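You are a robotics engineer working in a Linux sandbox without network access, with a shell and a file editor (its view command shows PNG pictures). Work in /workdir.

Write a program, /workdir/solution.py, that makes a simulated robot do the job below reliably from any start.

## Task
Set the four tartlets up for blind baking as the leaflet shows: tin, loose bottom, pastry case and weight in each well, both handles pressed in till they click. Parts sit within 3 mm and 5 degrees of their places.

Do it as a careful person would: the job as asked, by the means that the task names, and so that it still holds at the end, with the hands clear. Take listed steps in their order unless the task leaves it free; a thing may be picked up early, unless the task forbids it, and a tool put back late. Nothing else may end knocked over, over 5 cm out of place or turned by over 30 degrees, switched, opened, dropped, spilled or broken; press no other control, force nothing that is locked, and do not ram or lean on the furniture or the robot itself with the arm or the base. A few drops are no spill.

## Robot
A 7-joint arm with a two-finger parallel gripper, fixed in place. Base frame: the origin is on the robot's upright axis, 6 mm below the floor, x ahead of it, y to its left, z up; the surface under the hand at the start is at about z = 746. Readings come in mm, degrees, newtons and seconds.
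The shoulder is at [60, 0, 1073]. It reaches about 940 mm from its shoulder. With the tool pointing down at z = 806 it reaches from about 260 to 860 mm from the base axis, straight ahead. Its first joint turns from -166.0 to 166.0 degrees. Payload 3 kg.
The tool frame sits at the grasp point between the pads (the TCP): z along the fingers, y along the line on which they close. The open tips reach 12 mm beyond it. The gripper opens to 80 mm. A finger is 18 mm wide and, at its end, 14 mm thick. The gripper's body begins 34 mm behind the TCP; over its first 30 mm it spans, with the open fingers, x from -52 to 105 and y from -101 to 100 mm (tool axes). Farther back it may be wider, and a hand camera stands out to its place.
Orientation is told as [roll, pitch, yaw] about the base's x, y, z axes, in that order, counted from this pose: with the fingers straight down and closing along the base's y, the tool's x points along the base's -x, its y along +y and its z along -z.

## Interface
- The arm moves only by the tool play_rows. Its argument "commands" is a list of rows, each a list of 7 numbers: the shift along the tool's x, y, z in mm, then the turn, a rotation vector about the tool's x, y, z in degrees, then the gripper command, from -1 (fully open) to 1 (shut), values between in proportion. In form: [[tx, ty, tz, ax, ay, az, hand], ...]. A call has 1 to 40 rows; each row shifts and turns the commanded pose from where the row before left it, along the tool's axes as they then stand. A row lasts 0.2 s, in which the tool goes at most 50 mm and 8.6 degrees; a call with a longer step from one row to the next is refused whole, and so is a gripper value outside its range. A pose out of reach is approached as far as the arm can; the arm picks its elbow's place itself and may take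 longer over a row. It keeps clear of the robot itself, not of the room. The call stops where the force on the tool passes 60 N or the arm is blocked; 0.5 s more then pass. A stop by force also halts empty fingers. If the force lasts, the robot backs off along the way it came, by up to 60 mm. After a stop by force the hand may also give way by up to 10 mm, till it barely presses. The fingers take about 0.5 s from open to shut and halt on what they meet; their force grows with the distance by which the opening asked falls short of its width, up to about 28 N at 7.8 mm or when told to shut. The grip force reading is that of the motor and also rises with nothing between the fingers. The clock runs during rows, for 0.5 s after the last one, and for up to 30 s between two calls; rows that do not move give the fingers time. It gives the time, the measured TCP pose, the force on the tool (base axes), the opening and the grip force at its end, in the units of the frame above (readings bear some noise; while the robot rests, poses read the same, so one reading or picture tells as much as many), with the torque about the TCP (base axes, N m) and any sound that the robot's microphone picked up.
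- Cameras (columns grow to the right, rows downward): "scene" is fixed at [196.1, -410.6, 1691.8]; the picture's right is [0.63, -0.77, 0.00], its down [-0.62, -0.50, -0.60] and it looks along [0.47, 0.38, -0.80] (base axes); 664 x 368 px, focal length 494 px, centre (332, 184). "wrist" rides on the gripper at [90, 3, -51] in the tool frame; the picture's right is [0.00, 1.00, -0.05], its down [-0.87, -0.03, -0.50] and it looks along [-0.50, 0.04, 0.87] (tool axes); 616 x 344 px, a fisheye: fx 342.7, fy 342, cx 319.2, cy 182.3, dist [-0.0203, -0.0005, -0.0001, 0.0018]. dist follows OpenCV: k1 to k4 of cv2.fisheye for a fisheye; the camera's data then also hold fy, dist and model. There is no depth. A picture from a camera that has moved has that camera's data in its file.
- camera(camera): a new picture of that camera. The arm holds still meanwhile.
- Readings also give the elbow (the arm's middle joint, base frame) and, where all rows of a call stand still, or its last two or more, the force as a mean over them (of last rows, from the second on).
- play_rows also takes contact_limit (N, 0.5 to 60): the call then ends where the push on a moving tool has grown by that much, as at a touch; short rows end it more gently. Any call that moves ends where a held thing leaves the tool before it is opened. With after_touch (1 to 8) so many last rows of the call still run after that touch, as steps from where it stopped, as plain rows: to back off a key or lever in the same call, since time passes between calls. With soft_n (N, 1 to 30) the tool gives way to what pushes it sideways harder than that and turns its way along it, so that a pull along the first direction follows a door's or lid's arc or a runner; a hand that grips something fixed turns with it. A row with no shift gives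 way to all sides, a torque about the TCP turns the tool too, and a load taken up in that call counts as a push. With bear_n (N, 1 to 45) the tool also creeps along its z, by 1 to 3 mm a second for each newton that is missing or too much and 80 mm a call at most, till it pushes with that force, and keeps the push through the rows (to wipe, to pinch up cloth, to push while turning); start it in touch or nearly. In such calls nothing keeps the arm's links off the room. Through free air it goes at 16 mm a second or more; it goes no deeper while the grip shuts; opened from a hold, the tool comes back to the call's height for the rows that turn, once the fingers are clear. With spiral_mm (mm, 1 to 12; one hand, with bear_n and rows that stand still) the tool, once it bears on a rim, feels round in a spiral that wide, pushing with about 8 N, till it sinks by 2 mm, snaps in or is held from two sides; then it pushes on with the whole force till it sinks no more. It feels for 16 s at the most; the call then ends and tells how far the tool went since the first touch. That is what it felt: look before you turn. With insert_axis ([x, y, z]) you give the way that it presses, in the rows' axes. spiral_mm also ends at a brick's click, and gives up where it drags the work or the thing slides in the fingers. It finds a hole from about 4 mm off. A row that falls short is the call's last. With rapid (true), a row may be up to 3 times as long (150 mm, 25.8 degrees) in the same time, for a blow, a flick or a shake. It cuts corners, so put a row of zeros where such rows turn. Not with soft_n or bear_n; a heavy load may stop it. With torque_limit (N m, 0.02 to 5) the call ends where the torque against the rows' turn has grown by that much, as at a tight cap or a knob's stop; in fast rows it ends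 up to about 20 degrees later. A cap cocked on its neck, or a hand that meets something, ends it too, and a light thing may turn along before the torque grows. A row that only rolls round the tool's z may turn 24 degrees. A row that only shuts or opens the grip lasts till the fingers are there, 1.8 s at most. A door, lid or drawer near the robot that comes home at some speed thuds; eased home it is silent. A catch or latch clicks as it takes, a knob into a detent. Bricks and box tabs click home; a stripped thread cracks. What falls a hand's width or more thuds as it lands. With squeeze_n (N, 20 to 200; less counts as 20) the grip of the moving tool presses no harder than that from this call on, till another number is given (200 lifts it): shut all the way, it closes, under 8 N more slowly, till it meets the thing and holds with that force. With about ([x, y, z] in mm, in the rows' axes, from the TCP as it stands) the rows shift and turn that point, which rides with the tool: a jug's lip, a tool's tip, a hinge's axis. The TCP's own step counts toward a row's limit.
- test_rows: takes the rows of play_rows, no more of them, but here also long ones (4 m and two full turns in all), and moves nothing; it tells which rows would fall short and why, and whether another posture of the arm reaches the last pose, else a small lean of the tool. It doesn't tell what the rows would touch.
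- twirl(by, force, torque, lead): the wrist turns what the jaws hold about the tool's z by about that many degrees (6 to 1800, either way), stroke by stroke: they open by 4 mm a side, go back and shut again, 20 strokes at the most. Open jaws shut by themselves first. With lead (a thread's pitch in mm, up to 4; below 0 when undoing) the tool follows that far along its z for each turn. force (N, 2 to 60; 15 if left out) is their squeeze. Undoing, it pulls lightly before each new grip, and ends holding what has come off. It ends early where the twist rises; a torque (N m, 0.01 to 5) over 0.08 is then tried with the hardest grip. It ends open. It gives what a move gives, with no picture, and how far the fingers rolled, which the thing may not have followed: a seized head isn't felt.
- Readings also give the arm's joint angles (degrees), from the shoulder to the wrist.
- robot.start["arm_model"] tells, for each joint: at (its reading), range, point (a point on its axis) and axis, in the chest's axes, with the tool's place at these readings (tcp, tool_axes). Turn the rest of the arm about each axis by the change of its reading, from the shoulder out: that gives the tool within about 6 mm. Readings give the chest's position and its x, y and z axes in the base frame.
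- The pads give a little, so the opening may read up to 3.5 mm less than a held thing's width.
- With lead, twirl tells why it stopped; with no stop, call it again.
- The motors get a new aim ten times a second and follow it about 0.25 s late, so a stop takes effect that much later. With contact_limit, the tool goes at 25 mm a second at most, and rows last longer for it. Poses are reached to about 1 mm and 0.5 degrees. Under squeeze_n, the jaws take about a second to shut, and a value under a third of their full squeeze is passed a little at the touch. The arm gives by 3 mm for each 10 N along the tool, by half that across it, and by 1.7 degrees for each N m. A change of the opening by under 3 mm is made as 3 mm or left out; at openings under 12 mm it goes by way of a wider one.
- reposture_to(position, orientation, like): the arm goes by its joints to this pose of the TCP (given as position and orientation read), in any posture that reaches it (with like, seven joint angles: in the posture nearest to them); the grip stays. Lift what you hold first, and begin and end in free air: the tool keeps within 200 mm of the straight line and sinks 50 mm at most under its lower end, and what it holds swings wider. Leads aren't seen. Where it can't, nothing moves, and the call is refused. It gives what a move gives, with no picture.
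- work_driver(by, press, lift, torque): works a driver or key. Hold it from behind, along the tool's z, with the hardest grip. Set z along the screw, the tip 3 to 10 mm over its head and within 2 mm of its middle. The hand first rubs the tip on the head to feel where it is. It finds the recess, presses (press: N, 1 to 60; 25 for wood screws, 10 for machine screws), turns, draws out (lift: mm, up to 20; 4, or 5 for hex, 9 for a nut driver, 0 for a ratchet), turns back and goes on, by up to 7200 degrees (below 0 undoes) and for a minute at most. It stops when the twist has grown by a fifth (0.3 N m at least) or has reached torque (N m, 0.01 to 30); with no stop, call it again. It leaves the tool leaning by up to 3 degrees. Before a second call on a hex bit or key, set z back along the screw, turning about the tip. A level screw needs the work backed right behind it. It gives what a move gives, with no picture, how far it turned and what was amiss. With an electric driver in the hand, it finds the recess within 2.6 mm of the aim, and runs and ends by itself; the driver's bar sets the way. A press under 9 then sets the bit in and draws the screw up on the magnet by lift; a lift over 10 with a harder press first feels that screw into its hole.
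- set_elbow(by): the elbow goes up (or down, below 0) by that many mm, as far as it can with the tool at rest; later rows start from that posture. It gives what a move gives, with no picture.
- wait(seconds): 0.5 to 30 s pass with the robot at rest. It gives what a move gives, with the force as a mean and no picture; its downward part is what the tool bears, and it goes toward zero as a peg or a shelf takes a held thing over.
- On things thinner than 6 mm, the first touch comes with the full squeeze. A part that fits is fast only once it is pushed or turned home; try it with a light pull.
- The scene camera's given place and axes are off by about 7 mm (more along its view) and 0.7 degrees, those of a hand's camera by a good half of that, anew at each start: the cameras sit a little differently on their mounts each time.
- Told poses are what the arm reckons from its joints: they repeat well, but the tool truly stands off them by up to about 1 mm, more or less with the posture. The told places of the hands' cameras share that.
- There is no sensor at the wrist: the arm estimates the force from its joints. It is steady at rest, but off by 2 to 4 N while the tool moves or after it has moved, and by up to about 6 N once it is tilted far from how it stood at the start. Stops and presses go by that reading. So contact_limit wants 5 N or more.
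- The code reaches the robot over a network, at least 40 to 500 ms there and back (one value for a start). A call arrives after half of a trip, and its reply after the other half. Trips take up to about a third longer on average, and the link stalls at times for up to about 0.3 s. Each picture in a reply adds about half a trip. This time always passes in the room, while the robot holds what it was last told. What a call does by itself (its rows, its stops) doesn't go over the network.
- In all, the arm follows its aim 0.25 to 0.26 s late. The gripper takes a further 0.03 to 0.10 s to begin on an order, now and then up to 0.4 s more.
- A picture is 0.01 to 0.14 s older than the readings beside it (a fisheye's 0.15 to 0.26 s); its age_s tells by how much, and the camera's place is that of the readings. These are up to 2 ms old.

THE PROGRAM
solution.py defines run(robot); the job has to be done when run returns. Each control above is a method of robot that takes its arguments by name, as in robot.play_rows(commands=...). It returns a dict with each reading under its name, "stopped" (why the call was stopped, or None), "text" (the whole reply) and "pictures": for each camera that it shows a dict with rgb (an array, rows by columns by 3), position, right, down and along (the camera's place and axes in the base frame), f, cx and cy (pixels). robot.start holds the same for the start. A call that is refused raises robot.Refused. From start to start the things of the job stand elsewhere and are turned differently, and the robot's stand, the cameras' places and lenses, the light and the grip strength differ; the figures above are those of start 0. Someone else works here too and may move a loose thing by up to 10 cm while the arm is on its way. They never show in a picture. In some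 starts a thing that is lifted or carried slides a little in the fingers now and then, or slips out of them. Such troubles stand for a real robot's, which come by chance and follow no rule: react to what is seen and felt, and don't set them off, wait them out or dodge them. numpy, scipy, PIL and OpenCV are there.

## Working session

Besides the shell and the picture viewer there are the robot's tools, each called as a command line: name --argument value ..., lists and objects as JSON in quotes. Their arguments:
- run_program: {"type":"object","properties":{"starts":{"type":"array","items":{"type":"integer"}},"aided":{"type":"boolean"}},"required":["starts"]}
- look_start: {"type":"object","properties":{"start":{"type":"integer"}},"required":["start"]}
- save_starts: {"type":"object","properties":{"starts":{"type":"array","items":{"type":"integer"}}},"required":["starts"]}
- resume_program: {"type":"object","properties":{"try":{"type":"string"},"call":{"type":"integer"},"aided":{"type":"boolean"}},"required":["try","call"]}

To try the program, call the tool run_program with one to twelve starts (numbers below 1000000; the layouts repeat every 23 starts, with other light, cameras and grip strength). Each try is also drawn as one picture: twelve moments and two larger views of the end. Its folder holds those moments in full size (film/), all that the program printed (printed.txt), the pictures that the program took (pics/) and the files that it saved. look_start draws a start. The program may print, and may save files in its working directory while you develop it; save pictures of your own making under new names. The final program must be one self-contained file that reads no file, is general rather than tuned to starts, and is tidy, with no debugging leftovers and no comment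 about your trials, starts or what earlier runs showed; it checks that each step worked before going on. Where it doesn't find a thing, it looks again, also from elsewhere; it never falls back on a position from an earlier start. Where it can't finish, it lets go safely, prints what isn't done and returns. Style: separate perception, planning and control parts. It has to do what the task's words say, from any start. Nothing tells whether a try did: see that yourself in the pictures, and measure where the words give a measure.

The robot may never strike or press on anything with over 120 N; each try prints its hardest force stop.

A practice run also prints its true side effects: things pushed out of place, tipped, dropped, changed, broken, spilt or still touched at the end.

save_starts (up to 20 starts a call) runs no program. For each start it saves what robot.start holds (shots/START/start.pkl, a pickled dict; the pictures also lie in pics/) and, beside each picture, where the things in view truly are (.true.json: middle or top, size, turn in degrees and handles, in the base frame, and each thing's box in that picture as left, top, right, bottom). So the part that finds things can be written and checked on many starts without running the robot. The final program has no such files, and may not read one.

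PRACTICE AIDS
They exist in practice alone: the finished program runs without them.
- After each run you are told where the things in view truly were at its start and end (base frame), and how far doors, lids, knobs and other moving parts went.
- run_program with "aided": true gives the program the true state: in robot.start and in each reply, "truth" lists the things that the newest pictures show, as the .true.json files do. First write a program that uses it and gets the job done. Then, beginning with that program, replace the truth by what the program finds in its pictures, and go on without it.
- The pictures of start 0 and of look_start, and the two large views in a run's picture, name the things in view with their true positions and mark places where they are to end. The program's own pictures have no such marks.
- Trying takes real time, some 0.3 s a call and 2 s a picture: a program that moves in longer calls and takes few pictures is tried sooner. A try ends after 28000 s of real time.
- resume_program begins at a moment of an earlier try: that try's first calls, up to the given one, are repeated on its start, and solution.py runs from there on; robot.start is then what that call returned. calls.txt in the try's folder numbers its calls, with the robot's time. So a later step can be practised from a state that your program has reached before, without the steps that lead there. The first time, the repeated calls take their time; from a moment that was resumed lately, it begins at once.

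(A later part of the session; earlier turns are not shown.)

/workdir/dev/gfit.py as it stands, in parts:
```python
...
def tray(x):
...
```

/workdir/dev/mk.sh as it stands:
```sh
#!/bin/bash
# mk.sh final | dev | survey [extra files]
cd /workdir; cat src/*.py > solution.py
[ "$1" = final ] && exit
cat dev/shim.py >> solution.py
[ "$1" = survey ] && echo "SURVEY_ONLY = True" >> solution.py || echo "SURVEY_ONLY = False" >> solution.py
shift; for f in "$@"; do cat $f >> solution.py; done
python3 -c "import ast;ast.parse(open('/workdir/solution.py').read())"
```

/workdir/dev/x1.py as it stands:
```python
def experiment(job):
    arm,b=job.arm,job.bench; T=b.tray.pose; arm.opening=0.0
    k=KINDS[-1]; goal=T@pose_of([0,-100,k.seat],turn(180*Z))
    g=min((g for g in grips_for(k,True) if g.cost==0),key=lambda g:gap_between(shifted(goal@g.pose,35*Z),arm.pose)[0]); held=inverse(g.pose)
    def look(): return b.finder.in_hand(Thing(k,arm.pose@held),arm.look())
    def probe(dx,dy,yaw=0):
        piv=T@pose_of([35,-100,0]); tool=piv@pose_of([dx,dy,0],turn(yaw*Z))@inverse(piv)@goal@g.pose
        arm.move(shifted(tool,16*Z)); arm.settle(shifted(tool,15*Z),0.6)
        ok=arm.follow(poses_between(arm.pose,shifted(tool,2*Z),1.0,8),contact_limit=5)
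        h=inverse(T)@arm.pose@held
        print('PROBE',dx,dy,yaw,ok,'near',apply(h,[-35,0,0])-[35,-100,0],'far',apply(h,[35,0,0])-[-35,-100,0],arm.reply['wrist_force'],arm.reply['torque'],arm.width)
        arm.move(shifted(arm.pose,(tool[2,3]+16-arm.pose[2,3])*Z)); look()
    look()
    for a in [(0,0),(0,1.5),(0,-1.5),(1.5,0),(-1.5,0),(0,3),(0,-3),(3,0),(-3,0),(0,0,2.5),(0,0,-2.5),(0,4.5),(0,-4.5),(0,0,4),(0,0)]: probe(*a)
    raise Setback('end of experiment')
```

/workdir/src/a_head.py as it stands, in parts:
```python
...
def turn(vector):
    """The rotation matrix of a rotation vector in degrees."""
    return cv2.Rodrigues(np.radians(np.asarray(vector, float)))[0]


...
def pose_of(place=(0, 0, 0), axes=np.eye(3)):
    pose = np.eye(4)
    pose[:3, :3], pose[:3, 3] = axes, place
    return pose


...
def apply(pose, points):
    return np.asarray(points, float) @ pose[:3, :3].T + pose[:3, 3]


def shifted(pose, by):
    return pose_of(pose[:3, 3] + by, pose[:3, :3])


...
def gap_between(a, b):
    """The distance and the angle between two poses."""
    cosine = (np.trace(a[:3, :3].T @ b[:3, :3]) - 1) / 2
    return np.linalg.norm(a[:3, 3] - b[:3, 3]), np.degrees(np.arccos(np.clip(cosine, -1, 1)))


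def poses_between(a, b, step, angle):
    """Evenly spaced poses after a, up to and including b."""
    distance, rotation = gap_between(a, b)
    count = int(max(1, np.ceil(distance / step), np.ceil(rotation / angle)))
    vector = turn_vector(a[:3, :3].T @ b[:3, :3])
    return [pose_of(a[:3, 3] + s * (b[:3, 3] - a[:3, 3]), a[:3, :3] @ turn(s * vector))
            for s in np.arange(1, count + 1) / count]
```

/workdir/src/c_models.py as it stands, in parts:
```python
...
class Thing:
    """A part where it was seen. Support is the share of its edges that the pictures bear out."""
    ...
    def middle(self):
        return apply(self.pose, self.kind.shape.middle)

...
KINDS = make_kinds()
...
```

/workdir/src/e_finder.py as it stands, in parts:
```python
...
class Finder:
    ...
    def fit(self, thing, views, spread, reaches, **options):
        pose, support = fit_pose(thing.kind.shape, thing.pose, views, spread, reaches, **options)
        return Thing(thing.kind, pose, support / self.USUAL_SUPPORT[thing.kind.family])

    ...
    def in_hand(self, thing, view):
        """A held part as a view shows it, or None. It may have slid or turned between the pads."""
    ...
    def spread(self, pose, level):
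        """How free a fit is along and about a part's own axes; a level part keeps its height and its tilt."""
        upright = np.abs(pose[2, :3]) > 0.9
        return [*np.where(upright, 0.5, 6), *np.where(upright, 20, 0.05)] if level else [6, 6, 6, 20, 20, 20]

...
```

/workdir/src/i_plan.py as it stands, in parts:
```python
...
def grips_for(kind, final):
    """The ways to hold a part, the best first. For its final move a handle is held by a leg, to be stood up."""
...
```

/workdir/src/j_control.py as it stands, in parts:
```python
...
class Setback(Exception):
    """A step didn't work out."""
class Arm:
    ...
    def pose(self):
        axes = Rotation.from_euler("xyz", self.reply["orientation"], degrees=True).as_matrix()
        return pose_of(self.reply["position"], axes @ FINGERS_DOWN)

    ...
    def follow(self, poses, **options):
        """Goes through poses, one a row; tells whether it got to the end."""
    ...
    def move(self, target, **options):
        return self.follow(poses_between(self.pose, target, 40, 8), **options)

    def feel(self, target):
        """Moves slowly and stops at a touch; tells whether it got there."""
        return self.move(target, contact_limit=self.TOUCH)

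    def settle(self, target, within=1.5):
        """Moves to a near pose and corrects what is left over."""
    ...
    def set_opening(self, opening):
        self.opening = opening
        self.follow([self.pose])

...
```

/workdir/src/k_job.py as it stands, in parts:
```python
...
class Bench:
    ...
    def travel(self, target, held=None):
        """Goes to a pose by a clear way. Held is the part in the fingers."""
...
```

resume_program --try "009_start1" --call 365 --aided true

```text
start 1: the program ran to its end; ended at 747 s after 94 calls; force stops 0; side effects: tt handle2 is still touched; picture: runs/010_start1/film.png
truly, at the start (base frame, mm): round tartlet tin middle [675.0, 267.0, 764.0], turned -105.0 degrees; round tin bottom middle [694.0, 335.0, 767.0], turned 86.0 degrees; round pastry case middle [768.0, 258.0, 765.0], turned -174.0 degrees; round pie weight middle [596.0, -183.0, 773.0], turned -10.0 degrees; square tartlet tin middle [703.0, -114.0, 764.0], turned 167.0 degrees; square tin bottom middle [679.0, 424.0, 767.0], turned 131.0 degrees; square pastry case middle [822.0, -84.0, 765.0], turned 105.0 degrees; square pie weight middle [740.0, -178.0, 773.0], turned -41.0 degrees; square tartlet tin middle [773.0, 340.0, 764.0], turned 38.0 degrees; square tin bottom middle [601.0, 236.0, 767.0], turned 104.0 degrees; square pastry case middle [810.0, -281.0, 765.0], turned -83.0 degrees; square pie weight middle [602.0, -42.0, 773.0], turned 59.0 degrees; round tartlet tin middle [823.0, -202.0, 764.0], turned 43.0 degrees; round tin bottom middle [599.0, 326.0, 767.0], turned 117.0 degrees; round pastry case middle [752.0, 445.0, 765.0], turned 127.0 degrees; round pie weight middle [744.0, -256.0, 773.0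], turned -95.0 degrees
truly, at the end (base frame, mm): round tartlet tin middle [760.0, 119.0, 771.0], turned -105.0 degrees; round pastry case middle [760.0, 118.0, 775.0], turned -174.0 degrees; round pie weight middle [689.0, 34.0, 786.0], turned -11.0 degrees; square tartlet tin middle [766.0, 41.0, 771.0], turned -176.0 degrees; square tin bottom middle [767.0, 41.0, 764.0], turned 92.0 degrees; square pastry case middle [767.0, 42.0, 775.0], turned 95.0 degrees; square pie weight middle [683.0, 112.0, 786.0], turned 3.0 degrees; square tartlet tin middle [684.0, 111.0, 771.0], turned 94.0 degrees; square pastry case middle [683.0, 111.0, 775.0], turned -83.0 degrees; square pie weight middle [767.0, 41.0, 786.0], turned 95.0 degrees; round tartlet tin middle [688.0, 35.0, 771.0], turned 40.0 degrees; round pastry case middle [689.0, 35.0, 775.0], turned 171.0 degrees; round pie weight middle [762.0, 118.0, 786.0], turned -95.0 degrees; rack handle middle [528.0, 360.0, 763.0], turned 81.0 degrees; rack handle middle [731.0, -17.0, 804.0], turned -87.0 degrees; tartlet rack middle [725.0, 76.0, 764.0], turned -86.0 degrees
17 pics cpu 2 [] Not done: handle not in place; handle not in place
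```

```bash
cd /workdir; grep "PROBE\|inhand" runs/010_start1/out.txt | cut -c1-200
```

```text
  inhand 1 <handle [  0.1 -97.1  62.9] tilt 1.5 yaw 179.3 s1.41> (array([0.1, 0.1, 2.6]), array([-1. , -1. , -0.4])) 
PROBE 0 0 0 False near [ 0.  -0.3 10.8] far [ 0.  -0.4 11. ] [1.8, 3.6, 1.9] [-0.05, 0.59, 0.63] 6.2
  inhand 2 <handle [ -0.1 -97.6  43. ] tilt 1.0 yaw 179.4 s1.44> (array([ 0.4, -0. ,  2.2]), array([-0.9, -1. , -0.4])) 
PROBE 0 1.5 0 False near [ 0.2  1.7 11.1] far [ 0.2  1.7 11. ] [1.1, 3.0, 3.1] [-0.06, 0.54, 0.45] 6.2
  inhand 3 <handle [ -0.  -94.9  43.4] tilt 1.9 yaw 179.2 s1.42> (array([ 0.6, -0.1,  2.8]), array([-1.4, -0.7, -1. ])) 
PROBE 0 -1.5 0 False near [-0.  -1.8 11.4] far [-0.  -1.9 11.3] [-0.4, 4.2, 2.6] [0.04, 0.46, 0.26] 6.2
  inhand 4 <handle [ -0.3 -98.5  42.7] tilt 1.5 yaw 179.3 s1.42> (array([ 0.2, -0. ,  2.6]), array([-1.2, -0.8, -0.7])) 
PROBE 1.5 0 0 False near [ 1.  -0.2 11.4] far [ 1.  -0.2 11.5] [0.3, 0.8, 2.9] [0.04, 0.4, 0.24] 6.2
  inhand 5 <handle [  1.9 -97.   42. ] tilt 1.3 yaw 178.9 s1.43> (array([ 0.2, -0. ,  2.9]), array([-1.4, -0.8, -0.4])) 
PROBE -1.5 0 0 False near [-1.4  0.1 12.5] far [-1.4 -0.1 12.6] [1.5, 2.8, 1.6] [-0.02, 0.51, 0.35] 5.9
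  inhand 6 <handle [ -1.4 -96.   41.6] tilt 2.3 yaw 179.1 s1.44> (array([0.4, 0. , 3.6]), array([-1.9, -0.5, -1.7])) 
PROBE 0 3 0 False near [-0.1  2.8 13. ] far [-0.1  2.6 13.1] [0.0, 1.4, 1.8] [0.14, 0.44, 0.2] 5.9
  inhand 7 <handle [  0.2 -93.6  42.1] tilt 2.9 yaw 179.1 s1.31> (array([ 0. , -0. ,  3.5]), array([-1.9, -1.7, -1.6])) 
PROBE 0 -3 0 False near [ 0.2 -3.3 13.1] far [ 0.3 -2.7 13.4] [0.5, -0.8, 3.6] [0.23, 0.63, 0.46] 5.9
  inhand 8 <handle [  0.9 -99.   40.9] tilt 2.2 yaw 178.3 s1.38> (array([-0.1,  0. ,  3.7]), array([-2.1, -0.6, -1.4])) 
PROBE 3 0 0 False near [ 2.6 -0.3 13.3] far [ 2.6 -0.3 13.4] [0.0, 1.8, 2.7] [0.06, 0.6, 0.33] 5.9
  inhand 9 <handle [  2.7 -95.7  41.3] tilt 2.1 yaw 178.8 s1.40> (array([0. , 0. , 4.1]), array([-1.9, -0.9, -1.2])) 
PROBE -3 0 0 False near [-3.4 -0.  13.2] far [-3.4 -0.1 13.3] [2.4, 2.4, 2.1] [0.12, 0.51, 0.34] 5.9
  inhand 10 <handle [ -3.  -95.3  41.3] tilt 2.5 yaw 178.6 s1.39> (array([0.2, 0. , 4.3]), array([-2.3, -0.4, -1.6])) 
PROBE 0 0 2.5 False near [-0.  -0.3 13.5] far [ 0.1 -3.4 13.4] [2.4, 0.9, 3.5] [0.01, 0.33, 0.27] 5.9
  inhand 11 <handle [  0.2 -97.5  41.5] tilt 3.1 yaw -178.9 s1.36> (array([ 0.8, -0. ,  3.8]), array([-2.7, -0.2, -2. ])) 
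PROBE 0 0 -2.5 False near [-0.5  0.1 13.4] far [-0.4  3.4 13.6] [1.4, 3.1, 4.6] [-0.17, 0.37, 0.4] 5.9
  inhand 12 <handle [  0.3 -94.1  41.5] tilt 3.0 yaw 175.9 s1.36> (array([ 0.5, -0. ,  3.7]), array([-2.4, -1.6, -1.7])) 
PROBE 0 4.5 0 False near [-0.1  3.6 13.4] far [-0.1  3.7 13.3] [0.3, 1.5, 3.4] [-0.1, 0.43, 0.13] 5.9
  inhand 13 <handle [  0.3 -91.8  41.1] tilt 3.0 yaw 178.8 s1.35> (array([-0. ,  0.1,  4.1]), array([-1.9, -1.7, -1.3])) 
PROBE 0 -4.5 0 True near [-0.5 -5.4  2.7] far [-0.5 -5.4  3. ] [0.5, 1.3, 5.8] [-0.24, 0.39, 0.42] 5.9
  inhand 14 <handle [  -0.5 -101.7   40.3] tilt 4.5 yaw 179.2 s1.31> (array([-0.4,  0.1,  3.2]), array([-2.2, -3.8, -1.6])) 
PROBE 0 0 4 False near [-0.1 -0.5 13.5] far [ 0.  -4.9 13.6] [0.5, 1.8, 1.0] [0.18, 0.27, 0.36] 5.9
  inhand 15 <handle [  0.1 -98.3  41.5] tilt 3.0 yaw -177.5 s1.35> (array([0.1, 0.1, 4. ]), array([-2.1, -1.7, -1.7])) 
PROBE 0 0 0 False near [-0.4  0.  13.6] far [-0.4  0.4 13.9] [2.1, 2.1, 1.2] [0.2, 0.45, 0.53] 5.9
  inhand 16 <handle [  0.3 -94.9  41. ] tilt 3.3 yaw 178.3 s1.36> (array([0. , 0.1, 4.5]), array([-2.5, -0.7, -2.2])) 
```

```bash
cd /workdir/dev; python3 - <<'EOF'
s=open('x1.py').read()
import re
s=re.sub(r"for a in \[.*\]: probe", "for a in [(0,-3.3),(0,-4.2),(0,-5),(1,-4),(-1,-4),(0,-6),(2,-4),(-2,-4),(0,-7),(0,-2.5),(3,-4),(-3,-4),(0,-8),(0,-4,2),(0,-4,-2)]: probe", s)
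s=s.replace("shifted(tool,2*Z)","shifted(tool,7*Z)")
open('x1.py','w').write(s)
EOF
./mk.sh dev dev/_state.py dev/x1.py
```

```text
(no output)
```

resume_program --try "009_start1" --call 365 --aided true

```text
start 1: the program ran to its end; ended at 752 s after 99 calls; force stops 0; side effects: tt handle2 is still touched; picture: runs/011_start1/film.png
truly, at the start (base frame, mm): round tartlet tin middle [675.0, 267.0, 764.0], turned -105.0 degrees; round tin bottom middle [694.0, 335.0, 767.0], turned 86.0 degrees; round pastry case middle [768.0, 258.0, 765.0], turned -174.0 degrees; round pie weight middle [596.0, -183.0, 773.0], turned -10.0 degrees; square tartlet tin middle [703.0, -114.0, 764.0], turned 167.0 degrees; square tin bottom middle [679.0, 424.0, 767.0], turned 131.0 degrees; square pastry case middle [822.0, -84.0, 765.0], turned 105.0 degrees; square pie weight middle [740.0, -178.0, 773.0], turned -41.0 degrees; square tartlet tin middle [773.0, 340.0, 764.0], turned 38.0 degrees; square tin bottom middle [601.0, 236.0, 767.0], turned 104.0 degrees; square pastry case middle [810.0, -281.0, 765.0], turned -83.0 degrees; square pie weight middle [602.0, -42.0, 773.0], turned 59.0 degrees; round tartlet tin middle [823.0, -202.0, 764.0], turned 43.0 degrees; round tin bottom middle [599.0, 326.0, 767.0], turned 117.0 degrees; round pastry case middle [752.0, 445.0, 765.0], turned 127.0 degrees; round pie weight middle [744.0, -256.0, 773.0], turned -95.0 degrees
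truly, at the end (base frame, mm): round tartlet tin middle [760.0, 119.0, 771.0], turned -105.0 degrees; round pastry case middle [760.0, 118.0, 775.0], turned -174.0 degrees; round pie weight middle [689.0, 34.0, 786.0], turned -10.0 degrees; square tartlet tin middle [766.0, 41.0, 771.0], turned -176.0 degrees; square tin bottom middle [767.0, 41.0, 764.0], turned 92.0 degrees; square pastry case middle [767.0, 42.0, 775.0], turned 95.0 degrees; square pie weight middle [683.0, 112.0, 786.0], turned 3.0 degrees; square tartlet tin middle [684.0, 111.0, 771.0], turned 94.0 degrees; square pastry case middle [683.0, 111.0, 775.0], turned -83.0 degrees; square pie weight middle [767.0, 41.0, 786.0], turned 95.0 degrees; round tartlet tin middle [688.0, 35.0, 771.0], turned 40.0 degrees; round pastry case middle [689.0, 35.0, 775.0], turned 171.0 degrees; round pie weight middle [762.0, 118.0, 786.0], turned -95.0 degrees; rack handle middle [528.0, 360.0, 763.0], turned 81.0 degrees; rack handle middle [732.0, -21.0, 804.0], turned -88.0 degrees; tartlet rack middle [725.0, 76.0, 764.0], turned -86.0 degrees
17 pics cpu 2 [] Not done: handle not in place; handle not in place
```

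```bash
cd /workdir; grep "PROBE\|inhand" runs/011_start1/out.txt | cut -c1-200
```

```text
  inhand 1 <handle [  0.2 -97.4  63.5] tilt 1.7 yaw 179.3 s1.40> (array([ 0.9, -0.1,  1.9]), array([-1.2, -1. , -0.7])) ERR [-0.  -1.  -2.4] tilt 1 dyaw 89
PROBE 0 -3.3 0 True near [-0.5 -4.   7.3] far [-0.5 -3.8  7.3] [1.0, 2.8, 1.6] [-0.02, 0.55, 0.43] 6.2
  inhand 2 <handle [  -0.2 -100.7   42.5] tilt 1.4 yaw 179.2 s1.40> (array([0.3, 0. , 2.7]), array([-0.9, -0.6, -0.6])) ERR [-0.2 -1.2 -2.4] tilt 0 dyaw 89
PROBE 0 -4.2 0 True near [-0.6 -4.5  6.9] far [-0.6 -4.2  7. ] [1.6, 2.5, 0.4] [0.17, 0.46, 0.39] 6.2
  inhand 3 <handle [   0.4 -101.7   43.2] tilt 1.0 yaw 179.1 s1.40> (array([0.4, 0. , 2.7]), array([-1. , -0.5, -0.8])) ERR [ 0.5 -1.2 -1.7] tilt 1 dyaw 89
PROBE 0 -5 0 False near [-0.2 -4.7  9.1] far [-0.2 -4.8  9. ] [0.9, 2.5, 0.7] [0.15, 0.48, 0.39] 6.2
  inhand 4 <handle [   0.2 -101.5   42.6] tilt 1.6 yaw 179.3 s1.39> (array([0.7, 0. , 2.9]), array([-1.1, -0.9, -0.6])) ERR [ 0.2 -1.  -2.3] tilt 0 dyaw 89
PROBE 1 -4 0 False near [ 1.1 -4.6 12.1] far [ 1.1 -4.7 12.4] [-0.2, 2.4, 2.0] [0.01, 0.35, 0.3] 5.9
  inhand 5 <handle [   1.3 -100.7   41.3] tilt 2.1 yaw 179.1 s1.40> (array([ 0.3, -0.1,  3.4]), array([-1.9, -0.6, -1.5])) ERR [ 0.3 -1.1 -1.7] tilt 0 dyaw 89
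PROBE -1 -4 0 False near [-0.8 -4.9 11. ] far [-0.8 -5.1 11.2] [1.2, 1.5, 3.5] [-0.09, 0.38, 0.39] 5.9
  inhand 6 <handle [  -0.9 -100.1   41.7] tilt 2.2 yaw 179.1 s1.38> (array([0.1, 0. , 4. ]), array([-1.9, -0.7, -1.6])) ERR [ 0.  -0.7 -1.2] tilt 0 dyaw 89
PROBE 0 -6 0 False near [ 0.4 -5.5 11.6] far [ 0.4 -5.6 11.7] [1.5, 1.1, 3.3] [-0.1, 0.43, 0.58] 5.9
  inhand 7 <handle [   0.7 -102.3   40.9] tilt 3.8 yaw 178.9 s1.30> (array([ 0.1, -0.2,  2.9]), array([-2.1, -3.2, -1.4])) ERR [ 0.8 -1.7 -1. ] tilt 0 dyaw 89
PROBE 2 -4 0 False near [ 1.7 -4.3 13.4] far [ 1.7 -4.2 13.5] [1.8, 2.7, 2.9] [-0.07, 0.47, 0.5] 5.9
  inhand 8 <handle [  1.9 -99.1  40.4] tilt 1.3 yaw 179.2 s1.37> (array([-0.6, -0.1,  5. ]), array([-1.1, -0.2, -0.9])) ERR [-0.2 -0.5 -1.5] tilt 0 dyaw -90
PROBE -2 -4 0 False near [-1.3 -4.5 11.9] far [-1.3 -4.8 11.9] [2.5, 2.6, 3.3] [-0.07, 0.39, 0.59] 5.9
  inhand 9 <handle [ -1.4 -99.4  41.6] tilt 2.6 yaw 179.1 s1.36> (array([0.2, 0.1, 4.4]), array([-2.1, -0.4, -1.7])) ERR [ 0.5 -1.  -1.3] tilt 0 dyaw 89
PROBE 0 -7 0 False near [ 0.6 -6.8 12.7] far [ 0.6 -7.  12.5] [1.5, 2.3, 3.8] [-0.3, 0.52, 0.41] 5.9
  inhand 10 <handle [   0.5 -102.5   39.6] tilt 2.0 yaw 179.6 s1.39> (array([-1.5,  0. ,  5.4]), array([-0.7, -1.9,  0.1])) ERR [-0.3 -0.9 -2.3] tilt 0 dyaw 90
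PROBE 0 -2.5 0 False near [ 0.3 -4.2 12.2] far [ 0.3 -4.5 12.5] [0.4, 2.1, 3.8] [-0.19, 0.27, 0.38] 5.9
  inhand 11 <handle [  0.9 -98.5  41.2] tilt 1.9 yaw 179.1 s1.35> (array([-0.2,  0.1,  4.4]), array([-1.8, -1. , -1.2])) ERR [-0.2 -1.  -1.7] tilt 0 dyaw 89
PROBE 3 -4 0 False near [ 2.9 -3.9 13.6] far [ 2.9 -4.2 13.9] [0.5, 1.7, 5.2] [-0.19, 0.28, 0.23] 5.9
  inhand 12 <handle [   3.2 -100.    41.3] tilt 2.5 yaw 179.2 s1.32> (array([0.1, 0.1, 4.2]), array([-1.9, -1.6, -1.4])) ERR [ 0.2 -1.3 -1.6] tilt 0 dyaw 89
PROBE -3 -4 0 False near [-3.  -3.7 13.5] far [-3.  -3.5 13.7] [1.2, 0.7, 3.2] [-0.02, 0.48, 0.4] 5.9
  inhand 13 <handle [ -2.5 -98.5  41.2] tilt 1.4 yaw 179.0 s1.38> (array([-0.1, -0.1,  5.7]), array([-1.3,  0.2, -1. ])) ERR [ 0.4 -0.2 -1.7] tilt 0 dyaw -90
PROBE 0 -8 0 False near [ 0.4 -7.8 13.5] far [ 0.4 -7.4 13.5] [0.8, 1.2, 3.4] [-0.03, 0.37, 0.29] 5.9
  inhand 14 <handle [   0.6 -103.6   40.8] tilt 3.2 yaw 178.4 s1.35> (array([-0.3,  0. ,  3.9]), array([-2.1, -2.5, -1.3])) ERR [ 0.9 -2.  -1.1] tilt 0 dyaw 89
PROBE 0 -4 2 False near [ 0.4 -4.5 12. ] far [ 0.5 -7.  12. ] [1.1, 0.8, 2.0] [0.08, 0.5, 0.29] 5.9
  inhand 15 <handle [   0.5 -101.5   40.4] tilt 3.2 yaw -179.1 s1.33> (array([-0.2,  0. ,  4.1]), array([-2. , -2.5, -1.3])) ERR [ 0.5 -2.  -1.5] tilt 0 dyaw 90
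PROBE 0 -4 -2 False near [ 0.2 -4.4 13.1] far [ 0.2 -1.9 13.7] [1.4, 2.2, 3.4] [0.05, 0.4, 0.45] 5.9
  inhand 16 <handle [  0.5 -99.   41.1] tilt 2.8 yaw 177.0 s1.31> (array([0.5, 0. , 4.2]), array([-1.9, -1.8, -1.7])) ERR [ 0.4 -1.5 -0.8] tilt 0 dyaw 89
```

```bash
cd /workdir/dev
cat > x2.py <<'EOF'
def experiment(job):
    arm,b=job.arm,job.bench; T=b.tray.pose; arm.opening=0.0
    k=KINDS[-1]; goal=T@pose_of([0,-100,k.seat],turn(180*Z))
    g=min((g for g in grips_for(k,True) if g.cost==0),key=lambda g:gap_between(shifted(goal@g.pose,35*Z),arm.pose)[0]); held=pose_of([0,0,2.6])@inverse(g.pose)
    part=min((p for p in b.parts if p.kind is k),key=lambda p:abs(p.middle[1]-76)); flat=part.pose; part.pose=arm.pose@held
    b.travel(shifted(flat@inverse(held),25*Z),part); arm.feel(shifted(flat@inverse(held),.5*Z)); arm.set_opening(20); arm.move(shifted(arm.pose,45*Z)); part.pose=flat
    part.pose=b.finder.fit(part,[arm.look()],b.finder.spread(flat,True),(4,2,1.5)).pose
    pick=part.pose@g.pose; arm.move(shifted(pick,5*Z)); arm.follow(poses_between(arm.pose,shifted(pick,-3*Z),1,8),contact_limit=6); arm.set_opening(0)
    held=inverse(arm.pose)@part.pose; print('PROBE held vs nominal',(held@g.pose)[:3,3]); held=shifted(held,(inverse(g.pose)[1,3]-held[1,3])*Y)
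    arm.move(shifted(arm.pose,35*Z)); part.pose=arm.pose@held; b.travel(shifted(goal@inverse(held),20*Z),part)
    def look(): return b.finder.in_hand(Thing(k,arm.pose@held),arm.look())
    def probe(mode,dx,dy,yaw=0):
        piv=T@pose_of([35,-100,0]); tool=piv@pose_of([dx,dy,0],turn(yaw*Z))@inverse(piv)@goal@inverse(held)
        arm.settle(shifted(tool,14*Z),0.7)
        if mode=='push': ok=arm.follow(poses_between(arm.pose,shifted(tool,1*Z),2,8),contact_limit=16)
        else: ok=arm.follow([arm.pose]*3,bear_n=9,spiral_mm=5,insert_axis=(-arm.pose[2,:3]).tolist()); print('PROBE',arm.reply['text'][:330].replace('\n',' '))
        h=inverse(T)@arm.pose@held
        print('PROBE',mode,dx,dy,yaw,ok,'near',apply(h,[-35,0,0])-[35,-100,0],'far',apply(h,[35,0,0])-[-35,-100,0],arm.reply['wrist_force'],arm.reply['torque'],arm.width,arm.reply['t'])
        arm.move(shifted(arm.pose,(tool[2,3]+22-arm.pose[2,3])*Z)); look()
    look()
    for a in [('push',0,0),('spiral',0,0),('push',0,1.5),('spiral',1.5,-1.5),('spiral',-3,0),('spiral',0,3.5),('spiral',0,0,1.5),('push',0,0)]: probe(*a)
    raise Setback('end of experiment')
EOF
./mk.sh dev dev/_state.py dev/x2.py
```

```text
(no output)
```

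resume_program --try "009_start1" --call 365 --aided true

```text
start 1: the program ran to its end; ended at 745 s after 51 calls; force stops 0; side effects: tt handle2 is still touched; picture: runs/012_start1/film.png
truly, at the start (base frame, mm): round tartlet tin middle [675.0, 267.0, 764.0], turned -105.0 degrees; round tin bottom middle [694.0, 335.0, 767.0], turned 86.0 degrees; round pastry case middle [768.0, 258.0, 765.0], turned -174.0 degrees; round pie weight middle [596.0, -183.0, 773.0], turned -10.0 degrees; square tartlet tin middle [703.0, -114.0, 764.0], turned 167.0 degrees; square tin bottom middle [679.0, 424.0, 767.0], turned 131.0 degrees; square pastry case middle [822.0, -84.0, 765.0], turned 105.0 degrees; square pie weight middle [740.0, -178.0, 773.0], turned -41.0 degrees; square tartlet tin middle [773.0, 340.0, 764.0], turned 38.0 degrees; square tin bottom middle [601.0, 236.0, 767.0], turned 104.0 degrees; square pastry case middle [810.0, -281.0, 765.0], turned -83.0 degrees; square pie weight middle [602.0, -42.0, 773.0], turned 59.0 degrees; round tartlet tin middle [823.0, -202.0, 764.0], turned 43.0 degrees; round tin bottom middle [599.0, 326.0, 767.0], turned 117.0 degrees; round pastry case middle [752.0, 445.0, 765.0], turned 127.0 degrees; round pie weight middle [744.0, -256.0, 773.0], turned -95.0 degrees
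truly, at the end (base frame, mm): round tartlet tin middle [760.0, 117.0, 771.0], turned -106.0 degrees; round pastry case middle [760.0, 116.0, 775.0], turned -175.0 degrees; round pie weight middle [688.0, 33.0, 786.0], turned -11.0 degrees; square tartlet tin middle [765.0, 39.0, 771.0], turned -177.0 degrees; square tin bottom middle [766.0, 39.0, 764.0], turned 92.0 degrees; square pastry case middle [765.0, 40.0, 775.0], turned 95.0 degrees; square pie weight middle [683.0, 111.0, 786.0], turned 3.0 degrees; square tartlet tin middle [684.0, 110.0, 771.0], turned 93.0 degrees; square pastry case middle [683.0, 110.0, 775.0], turned -84.0 degrees; square pie weight middle [766.0, 39.0, 786.0], turned 94.0 degrees; round tartlet tin middle [687.0, 34.0, 771.0], turned 39.0 degrees; round pastry case middle [688.0, 34.0, 775.0], turned 171.0 degrees; round pie weight middle [762.0, 116.0, 786.0], turned -96.0 degrees; rack handle middle [528.0, 360.0, 763.0], turned 81.0 degrees; rack handle middle [732.0, -19.0, 812.0], turned -90.0 degrees; tartlet rack middle [724.0, 75.0, 764.0], turned -87.0 degrees
11 pics cpu 2 [] Not done: handle not in place; handle not in place
```

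```bash
cd /workdir; grep -v "    pic" runs/012_start1/out.txt | cut -c1-340
```

```text
    t654 n30 [-168.3   14.4   35.3] lean 25 tw 60 e0.1/0.4 F[1.2, 1.1, 1.4] w6.2 g57.0   
    t656 n1 [-168.5   14.8   11.3] lean 25 tw 60 e0.8/0.2 F[0.2, 2.6, 0.7] w6.2 g57.1 feel  
    t657 n1 [-168.5   14.8   11.3] lean 25 tw 60 e0.0/0.0 F[0.3, 2.6, 1.0] w20.2 g0.1   
    t658 n2 [-168.8   14.7   56.1] lean 25 tw 60 e0.4/0.1 F[0.5, 2.6, 0.2] w20.2 g0.0   
    t660 n2 [-167.    16.1   12. ] lean 25 tw 60 e0.6/0.2 F[1.0, 1.5, 0.7] w20.2 g0.1   
    t662 n8 [-166.9   16.2    7.8] lean 25 tw 60 e3.4/0.2 F[0.6, 2.7, 0.6] w20.2 g0.1 feel STOP stopped in row 8: the force on the tool changed by as much as was asked; the commanded pos 
    t663 n1 [-167.    16.2    7.9] lean 25 tw 60 e0.1/0.0 F[0.7, 3.0, 0.8] w6.4 g57.3   
PROBE held vs nominal [0.3 0.3 0.4]
    t664 n1 [-167.2   16.1   42.9] lean 25 tw 60 e0.2/0.2 F[0.5, 1.2, 0.5] w6.4 g57.0   
    t671 n31 [  35.2 -107.9   50.2] lean 65 tw -90 e0.8/0.2 F[0.8, 2.6, 1.3] w6.4 g56.7   
  inhand 2 <handle [  0.7 -98.5  46.2] tilt 1.2 yaw 176.4 s1.39> (array([-1.1, -0.1,  0.6]), array([-3.7, -0.4,  0.8])) ERR [ 0.6 -0.9 -1.7] tilt 2 dyaw 89
    t673 n1 [  34.7 -106.6   45.4] lean 65 tw -91 e1.1/0.6 F[1.1, 3.6, 0.6] w6.4 g56.7 feel  
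    t674 n1 [  35.  -108.    43.8] lean 65 tw -90 e1.1/0.3 F[1.0, 3.9, 1.4] w6.4 g57.1 feel  
    t675 n1 [  35.5 -106.9   44.8] lean 65 tw -90 e0.7/0.3 F[1.6, 3.2, 1.6] w6.4 g57.2 feel  
    t677 n7 [  35.8 -108.2   38.8] lean 65 tw -91 e7.3/1.7 F[4.8, 4.2, 16.8] w6.7 g56.9 feel  
PROBE push 0 0 0 True near [ 0.  -0.6  8.8] far [ 0.  -0.6 10.7] [4.8, 4.2, 16.8] [0.03, 1.35, 0.47] 6.7 676.8
    t678 n1 [  33.6 -107.2   45.5] lean 65 tw -90 e7.4/1.5 F[0.8, 3.6, 1.0] w6.4 g57.1   
  inhand 3 <handle [ -0.9 -97.5  41.6] tilt 1.0 yaw 176.4 s1.39> (array([-1. , -0.2,  0.7]), array([-3.8, -0.1,  0.6])) ERR [ 0.9 -0.1 -1.3] tilt 1 dyaw 89
    t679 n1 [  34.9 -107.8   44.2] lean 65 tw -90 e0.6/0.3 F[0.2, 3.0, 1.6] w6.4 g56.8 feel  
    t690 n3 [  33.9 -110.8   29.3] lean 65 tw -91 e15.2/2.5 F[1.6, -0.4, 1.9] w6.4 g57.2 feel STOP stopped in row 3: it sank and bears again, or is held from two sides; the commanded pose i 
PROBE t: 690.3 position: [766.5, -31.9, 791.4] orientation: [-5.7, 64.9, -90.4] wrist_force: [1.6, -0.4, 1.9] mean force: [1.28, 1.78, 9.45] torque: [-0.06, 0.19, 0.38] grip_width: 6.4 grasp_force: 57.2 joint angles: [-30.6, 75.7, 26.8, 54.1, 31.9, 84.3, 57.9] elbow: [358.2, -133.0, 1080.0] joints allow a turn about the tool's z of: [
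PROBE spiral 0 0 0 False near [-2.5 -3.4 -0.7] far [-2.4 -4.4  2.5] [1.6, -0.4, 1.9] [-0.06, 0.19, 0.38] 6.4 690.3
    t691 n1 [  33.1 -110.1   52. ] lean 65 tw -91 e1.1/0.1 F[1.5, 0.7, 1.6] w6.4 g57.1   
  inhand 4 <handle [  -1.7 -100.8   49.9] tilt 2.7 yaw 178.0 s1.41> (array([-0.9, -0.1,  1.2]), array([-2.9,  1.9,  0.3])) ERR [ 0.3 -0.5 -2. ] tilt 3 dyaw -90
    t693 n1 [  35.9 -106.3   45.3] lean 65 tw -90 e1.3/0.2 F[1.2, 3.1, 1.3] w6.2 g57.1 feel  
    t694 n1 [  34.7 -105.4   44.3] lean 65 tw -90 e0.5/0.2 F[1.6, 3.4, 0.8] w6.2 g56.5 feel  
    t696 n7 [  35.  -106.    41.4] lean 65 tw -90 e9.8/0.3 F[1.6, 3.7, 2.3] w6.2 g57.0 feel STOP stopped in row 7: the force on the tool changed by as much as was asked; the commanded pos 
PROBE push 0 1.5 0 False near [ 0.   1.4 11.4] far [ 0.   1.2 11.4] [1.6, 3.7, 2.3] [-0.06, 0.55, 0.5] 6.2 696.1
    t697 n1 [  34.5 -105.4   52.2] lean 65 tw -90 e0.9/0.5 F[1.5, 2.5, 0.6] w6.2 g57.0   
  inhand 5 <handle [  0.1 -95.1  48.4] tilt 2.0 yaw 175.9 s1.40> (array([-1. , -0.1,  1.1]), array([-3.8,  1.7,  0.8])) ERR [ 0.7 -0.6 -1.5] tilt 1 dyaw 90
    t699 n1 [  36.5 -108.8   44. ] lean 65 tw -90 e0.6/0.2 F[2.6, 3.6, 1.6] w6.2 g57.0 feel  
    t705 n3 [  34.  -111.6   29. ] lean 65 tw -90 e15.4/3.0 F[1.4, 0.7, 2.6] w6.4 g57.1 feel STOP stopped in row 3: it sank and bears again, or is held from two sides; the commanded pose i 
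PROBE t: 705.4 position: [766.7, -32.7, 791.1] orientation: [-5.7, 65.3, -89.7] wrist_force: [1.4, 0.7, 2.6] mean force: [1.73, 3.27, 9.06] torque: [0.15, 0.31, 0.23] grip_width: 6.4 grasp_force: 57.1 joint angles: [-30.1, 76.7, 26.4, 52.1, 32.1, 86.0, 57.8] elbow: [359.1, -131.0, 1073.9] joints allow a turn about the tool's z of: [60
PROBE spiral 1.5 -1.5 0 False near [-2.4 -4.  -1. ] far [-2.3 -5.9  2.2] [1.4, 0.7, 2.6] [0.15, 0.31, 0.23] 6.4 705.4
    t706 n1 [  33.6 -111.9   52. ] lean 65 tw -90 e0.8/0.1 F[1.3, 1.8, 1.6] w6.2 g57.1   
  inhand 6 <handle [  -1.4 -103.    50.1] tilt 3.0 yaw 179.1 s1.40> (array([-0.5, -0.1,  1.3]), array([-2.6,  2.2, -0.3])) ERR [-0.2 -0.6 -1.8] tilt 4 dyaw -90
    t708 n1 [  32.6 -107.4   44.8] lean 65 tw -90 e0.7/0.3 F[0.5, 1.3, 1.2] w6.4 g56.8 feel  
    t709 n1 [  31.6 -106.8   44.9] lean 65 tw -90 e0.7/0.3 F[1.1, 1.1, 0.5] w6.2 g57.0 feel  
    t718 n3 [  35.4 -112.9   32.4] lean 67 tw -94 e14.4/6.8 F[1.3, 3.4, 4.6] w6.2 g56.9 feel STOP stopped in row 3: it sank and bears again, or is held from two sides; the commanded pose i 
PROBE t: 718.0 position: [768.2, -33.9, 794.5] orientation: [-15.1, 66.0, -100.0] wrist_force: [1.3, 3.4, 4.6] mean force: [1.37, 1.95, 9.57] torque: [-0.22, 0.53, 0.45] grip_width: 6.2 grasp_force: 56.9 joint angles: [-29.7, 77.9, 26.0, 49.6, 33.4, 87.9, 62.2] elbow: [360.0, -129.0, 1067.0] joints allow a turn about the tool's z of: 
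PROBE spiral -3 0 0 False near [-2.7 -4.6  2.8] far [-2.3 -4.4 10.4] [1.3, 3.4, 4.6] [-0.22, 0.53, 0.45] 6.2 718.0
    t719 n1 [  35.4 -112.6   52.2] lean 67 tw -94 e0.5/0.1 F[2.4, 1.8, 1.2] w6.2 g57.1   
  inhand 7 <handle [   0.8 -102.    53.2] tilt 7.1 yaw 176.0 s1.41> (array([-0.8, -0.1,  1.2]), array([-3.7,  2.1,  1.3])) ERR [-0.1 -0.4 -1.7] tilt 8 dyaw -90
    t721 n1 [  35.7 -104.8   45.3] lean 65 tw -90 e1.5/0.3 F[1.9, 1.3, 2.0] w6.2 g56.8 feel  
    t722 n1 [  34.  -102.5   43.9] lean 65 tw -90 e1.7/0.2 F[0.9, 1.7, 2.3] w6.2 g56.8 feel  
    t723 n1 [  34.7 -104.4   44.8] lean 65 tw -90 e0.7/0.3 F[1.2, 1.8, 1.5] w6.2 g57.2 feel  
    t728 n3 [ 34.5 -99.9  29.3] lean 65 tw -90 e16.1/0.8 F[1.4, 3.0, 3.9] w6.2 g56.9 feel STOP stopped in row 3: it sank and bears again, or is held from two sides; the commanded pose i 
PROBE t: 728.1 position: [766.4, -21.0, 791.4] orientation: [0.3, 65.3, -85.4] wrist_force: [1.4, 3.0, 3.9] mean force: [0.41, 2.11, 8.36] torque: [-0.15, 0.5, 0.3] grip_width: 6.2 grasp_force: 56.9 joint angles: [-30.6, 73.3, 26.4, 58.9, 34.2, 80.9, 54.4] elbow: [357.2, -133.2, 1093.0] joints allow a turn about the tool's z of: [70.0
PROBE spiral 0 3.5 0 False near [-0.5  7.7 -0.7] far [-0.5  7.2 -0.6] [1.4, 3.0, 3.9] [-0.15, 0.5, 0.3] 6.2 728.1
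    t729 n1 [ 34.4 -99.7  52.3] lean 65 tw -90 e0.4/0.1 F[1.5, 0.8, 1.6] w6.4 g57.1   
  inhand 8 <handle [ -0.2 -89.3  49.2] tilt 1.9 yaw 176.5 s1.39> (array([-0.7, -0.1,  1.3]), array([-3.7,  1.4,  1.3])) ERR [ 0.1 -0.9 -1.7] tilt 2 dyaw 90
    t731 n1 [  35.6 -107.5   44.8] lean 65 tw -89 e0.6/0.2 F[0.8, 0.9, 3.1] w6.4 g56.8 feel  
    t738 n3 [  33.8 -112.4   29.5] lean 65 tw -89 e16.2/3.0 F[1.5, 3.0, 1.4] w6.4 g57.0 feel STOP stopped in row 3: it sank and bears again, or is held from two sides; the commanded pose i 
PROBE t: 738.3 position: [766.5, -33.5, 791.6] orientation: [-6.2, 65.3, -88.9] wrist_force: [1.5, 3.0, 1.4] mean force: [1.79, 1.55, 8.38] torque: [-0.05, 0.22, 0.43] grip_width: 6.4 grasp_force: 57.0 joint angles: [-28.9, 78.1, 25.2, 48.7, 32.3, 88.6, 58.1] elbow: [361.1, -126.1, 1065.2] joints allow a turn about the tool's z of: [6
PROBE spiral 0 0 1.5 False near [-3.  -4.8 -0.4] far [-2.8 -8.2  2.9] [1.5, 3.0, 1.4] [-0.05, 0.22, 0.43] 6.4 738.3
    t739 n1 [  34.  -112.7   52.3] lean 65 tw -89 e0.5/0.0 F[2.2, 2.7, 2.0] w6.4 g56.3   
  inhand 9 <handle [  -1.  -103.5   50.7] tilt 3.6 yaw 178.9 s1.38> (array([-0.5, -0.2,  1.5]), array([-3.9,  2.6,  0.7])) ERR [ 0.2 -0.1 -1.2] tilt 4 dyaw 90
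    t741 n1 [  35.1 -107.    44.7] lean 65 tw -90 e0.4/0.2 F[3.0, 0.3, 1.3] w6.4 g56.8 feel  
    t743 n7 [  35.2 -107.3   41.3] lean 65 tw -90 e9.7/0.4 F[2.8, 0.2, 2.9] w6.4 g56.7 feel STOP stopped in row 7: the force on the tool changed by as much as was asked; the commanded pos 
PROBE push 0 0 0 False near [ 0.2  0.2 11.3] far [ 0.2  0.1 11.4] [2.8, 0.2, 2.9] [0.06, 0.45, 0.53] 6.4 743.2
    t744 n1 [  34.8 -107.    51.8] lean 65 tw -90 e0.9/0.5 F[2.6, 1.5, 0.5] w6.4 g56.8   
  inhand 10 <handle [  0.3 -96.4  48.5] tilt 2.3 yaw 176.2 s1.39> (array([-0.3, -0.2,  1.3]), array([-4. ,  2.1,  0.4])) ERR [ 0.  -0.9 -1.4] tilt 2 dyaw -90
Stopped: end of experiment
Not done: handle not in place; handle not in place
```

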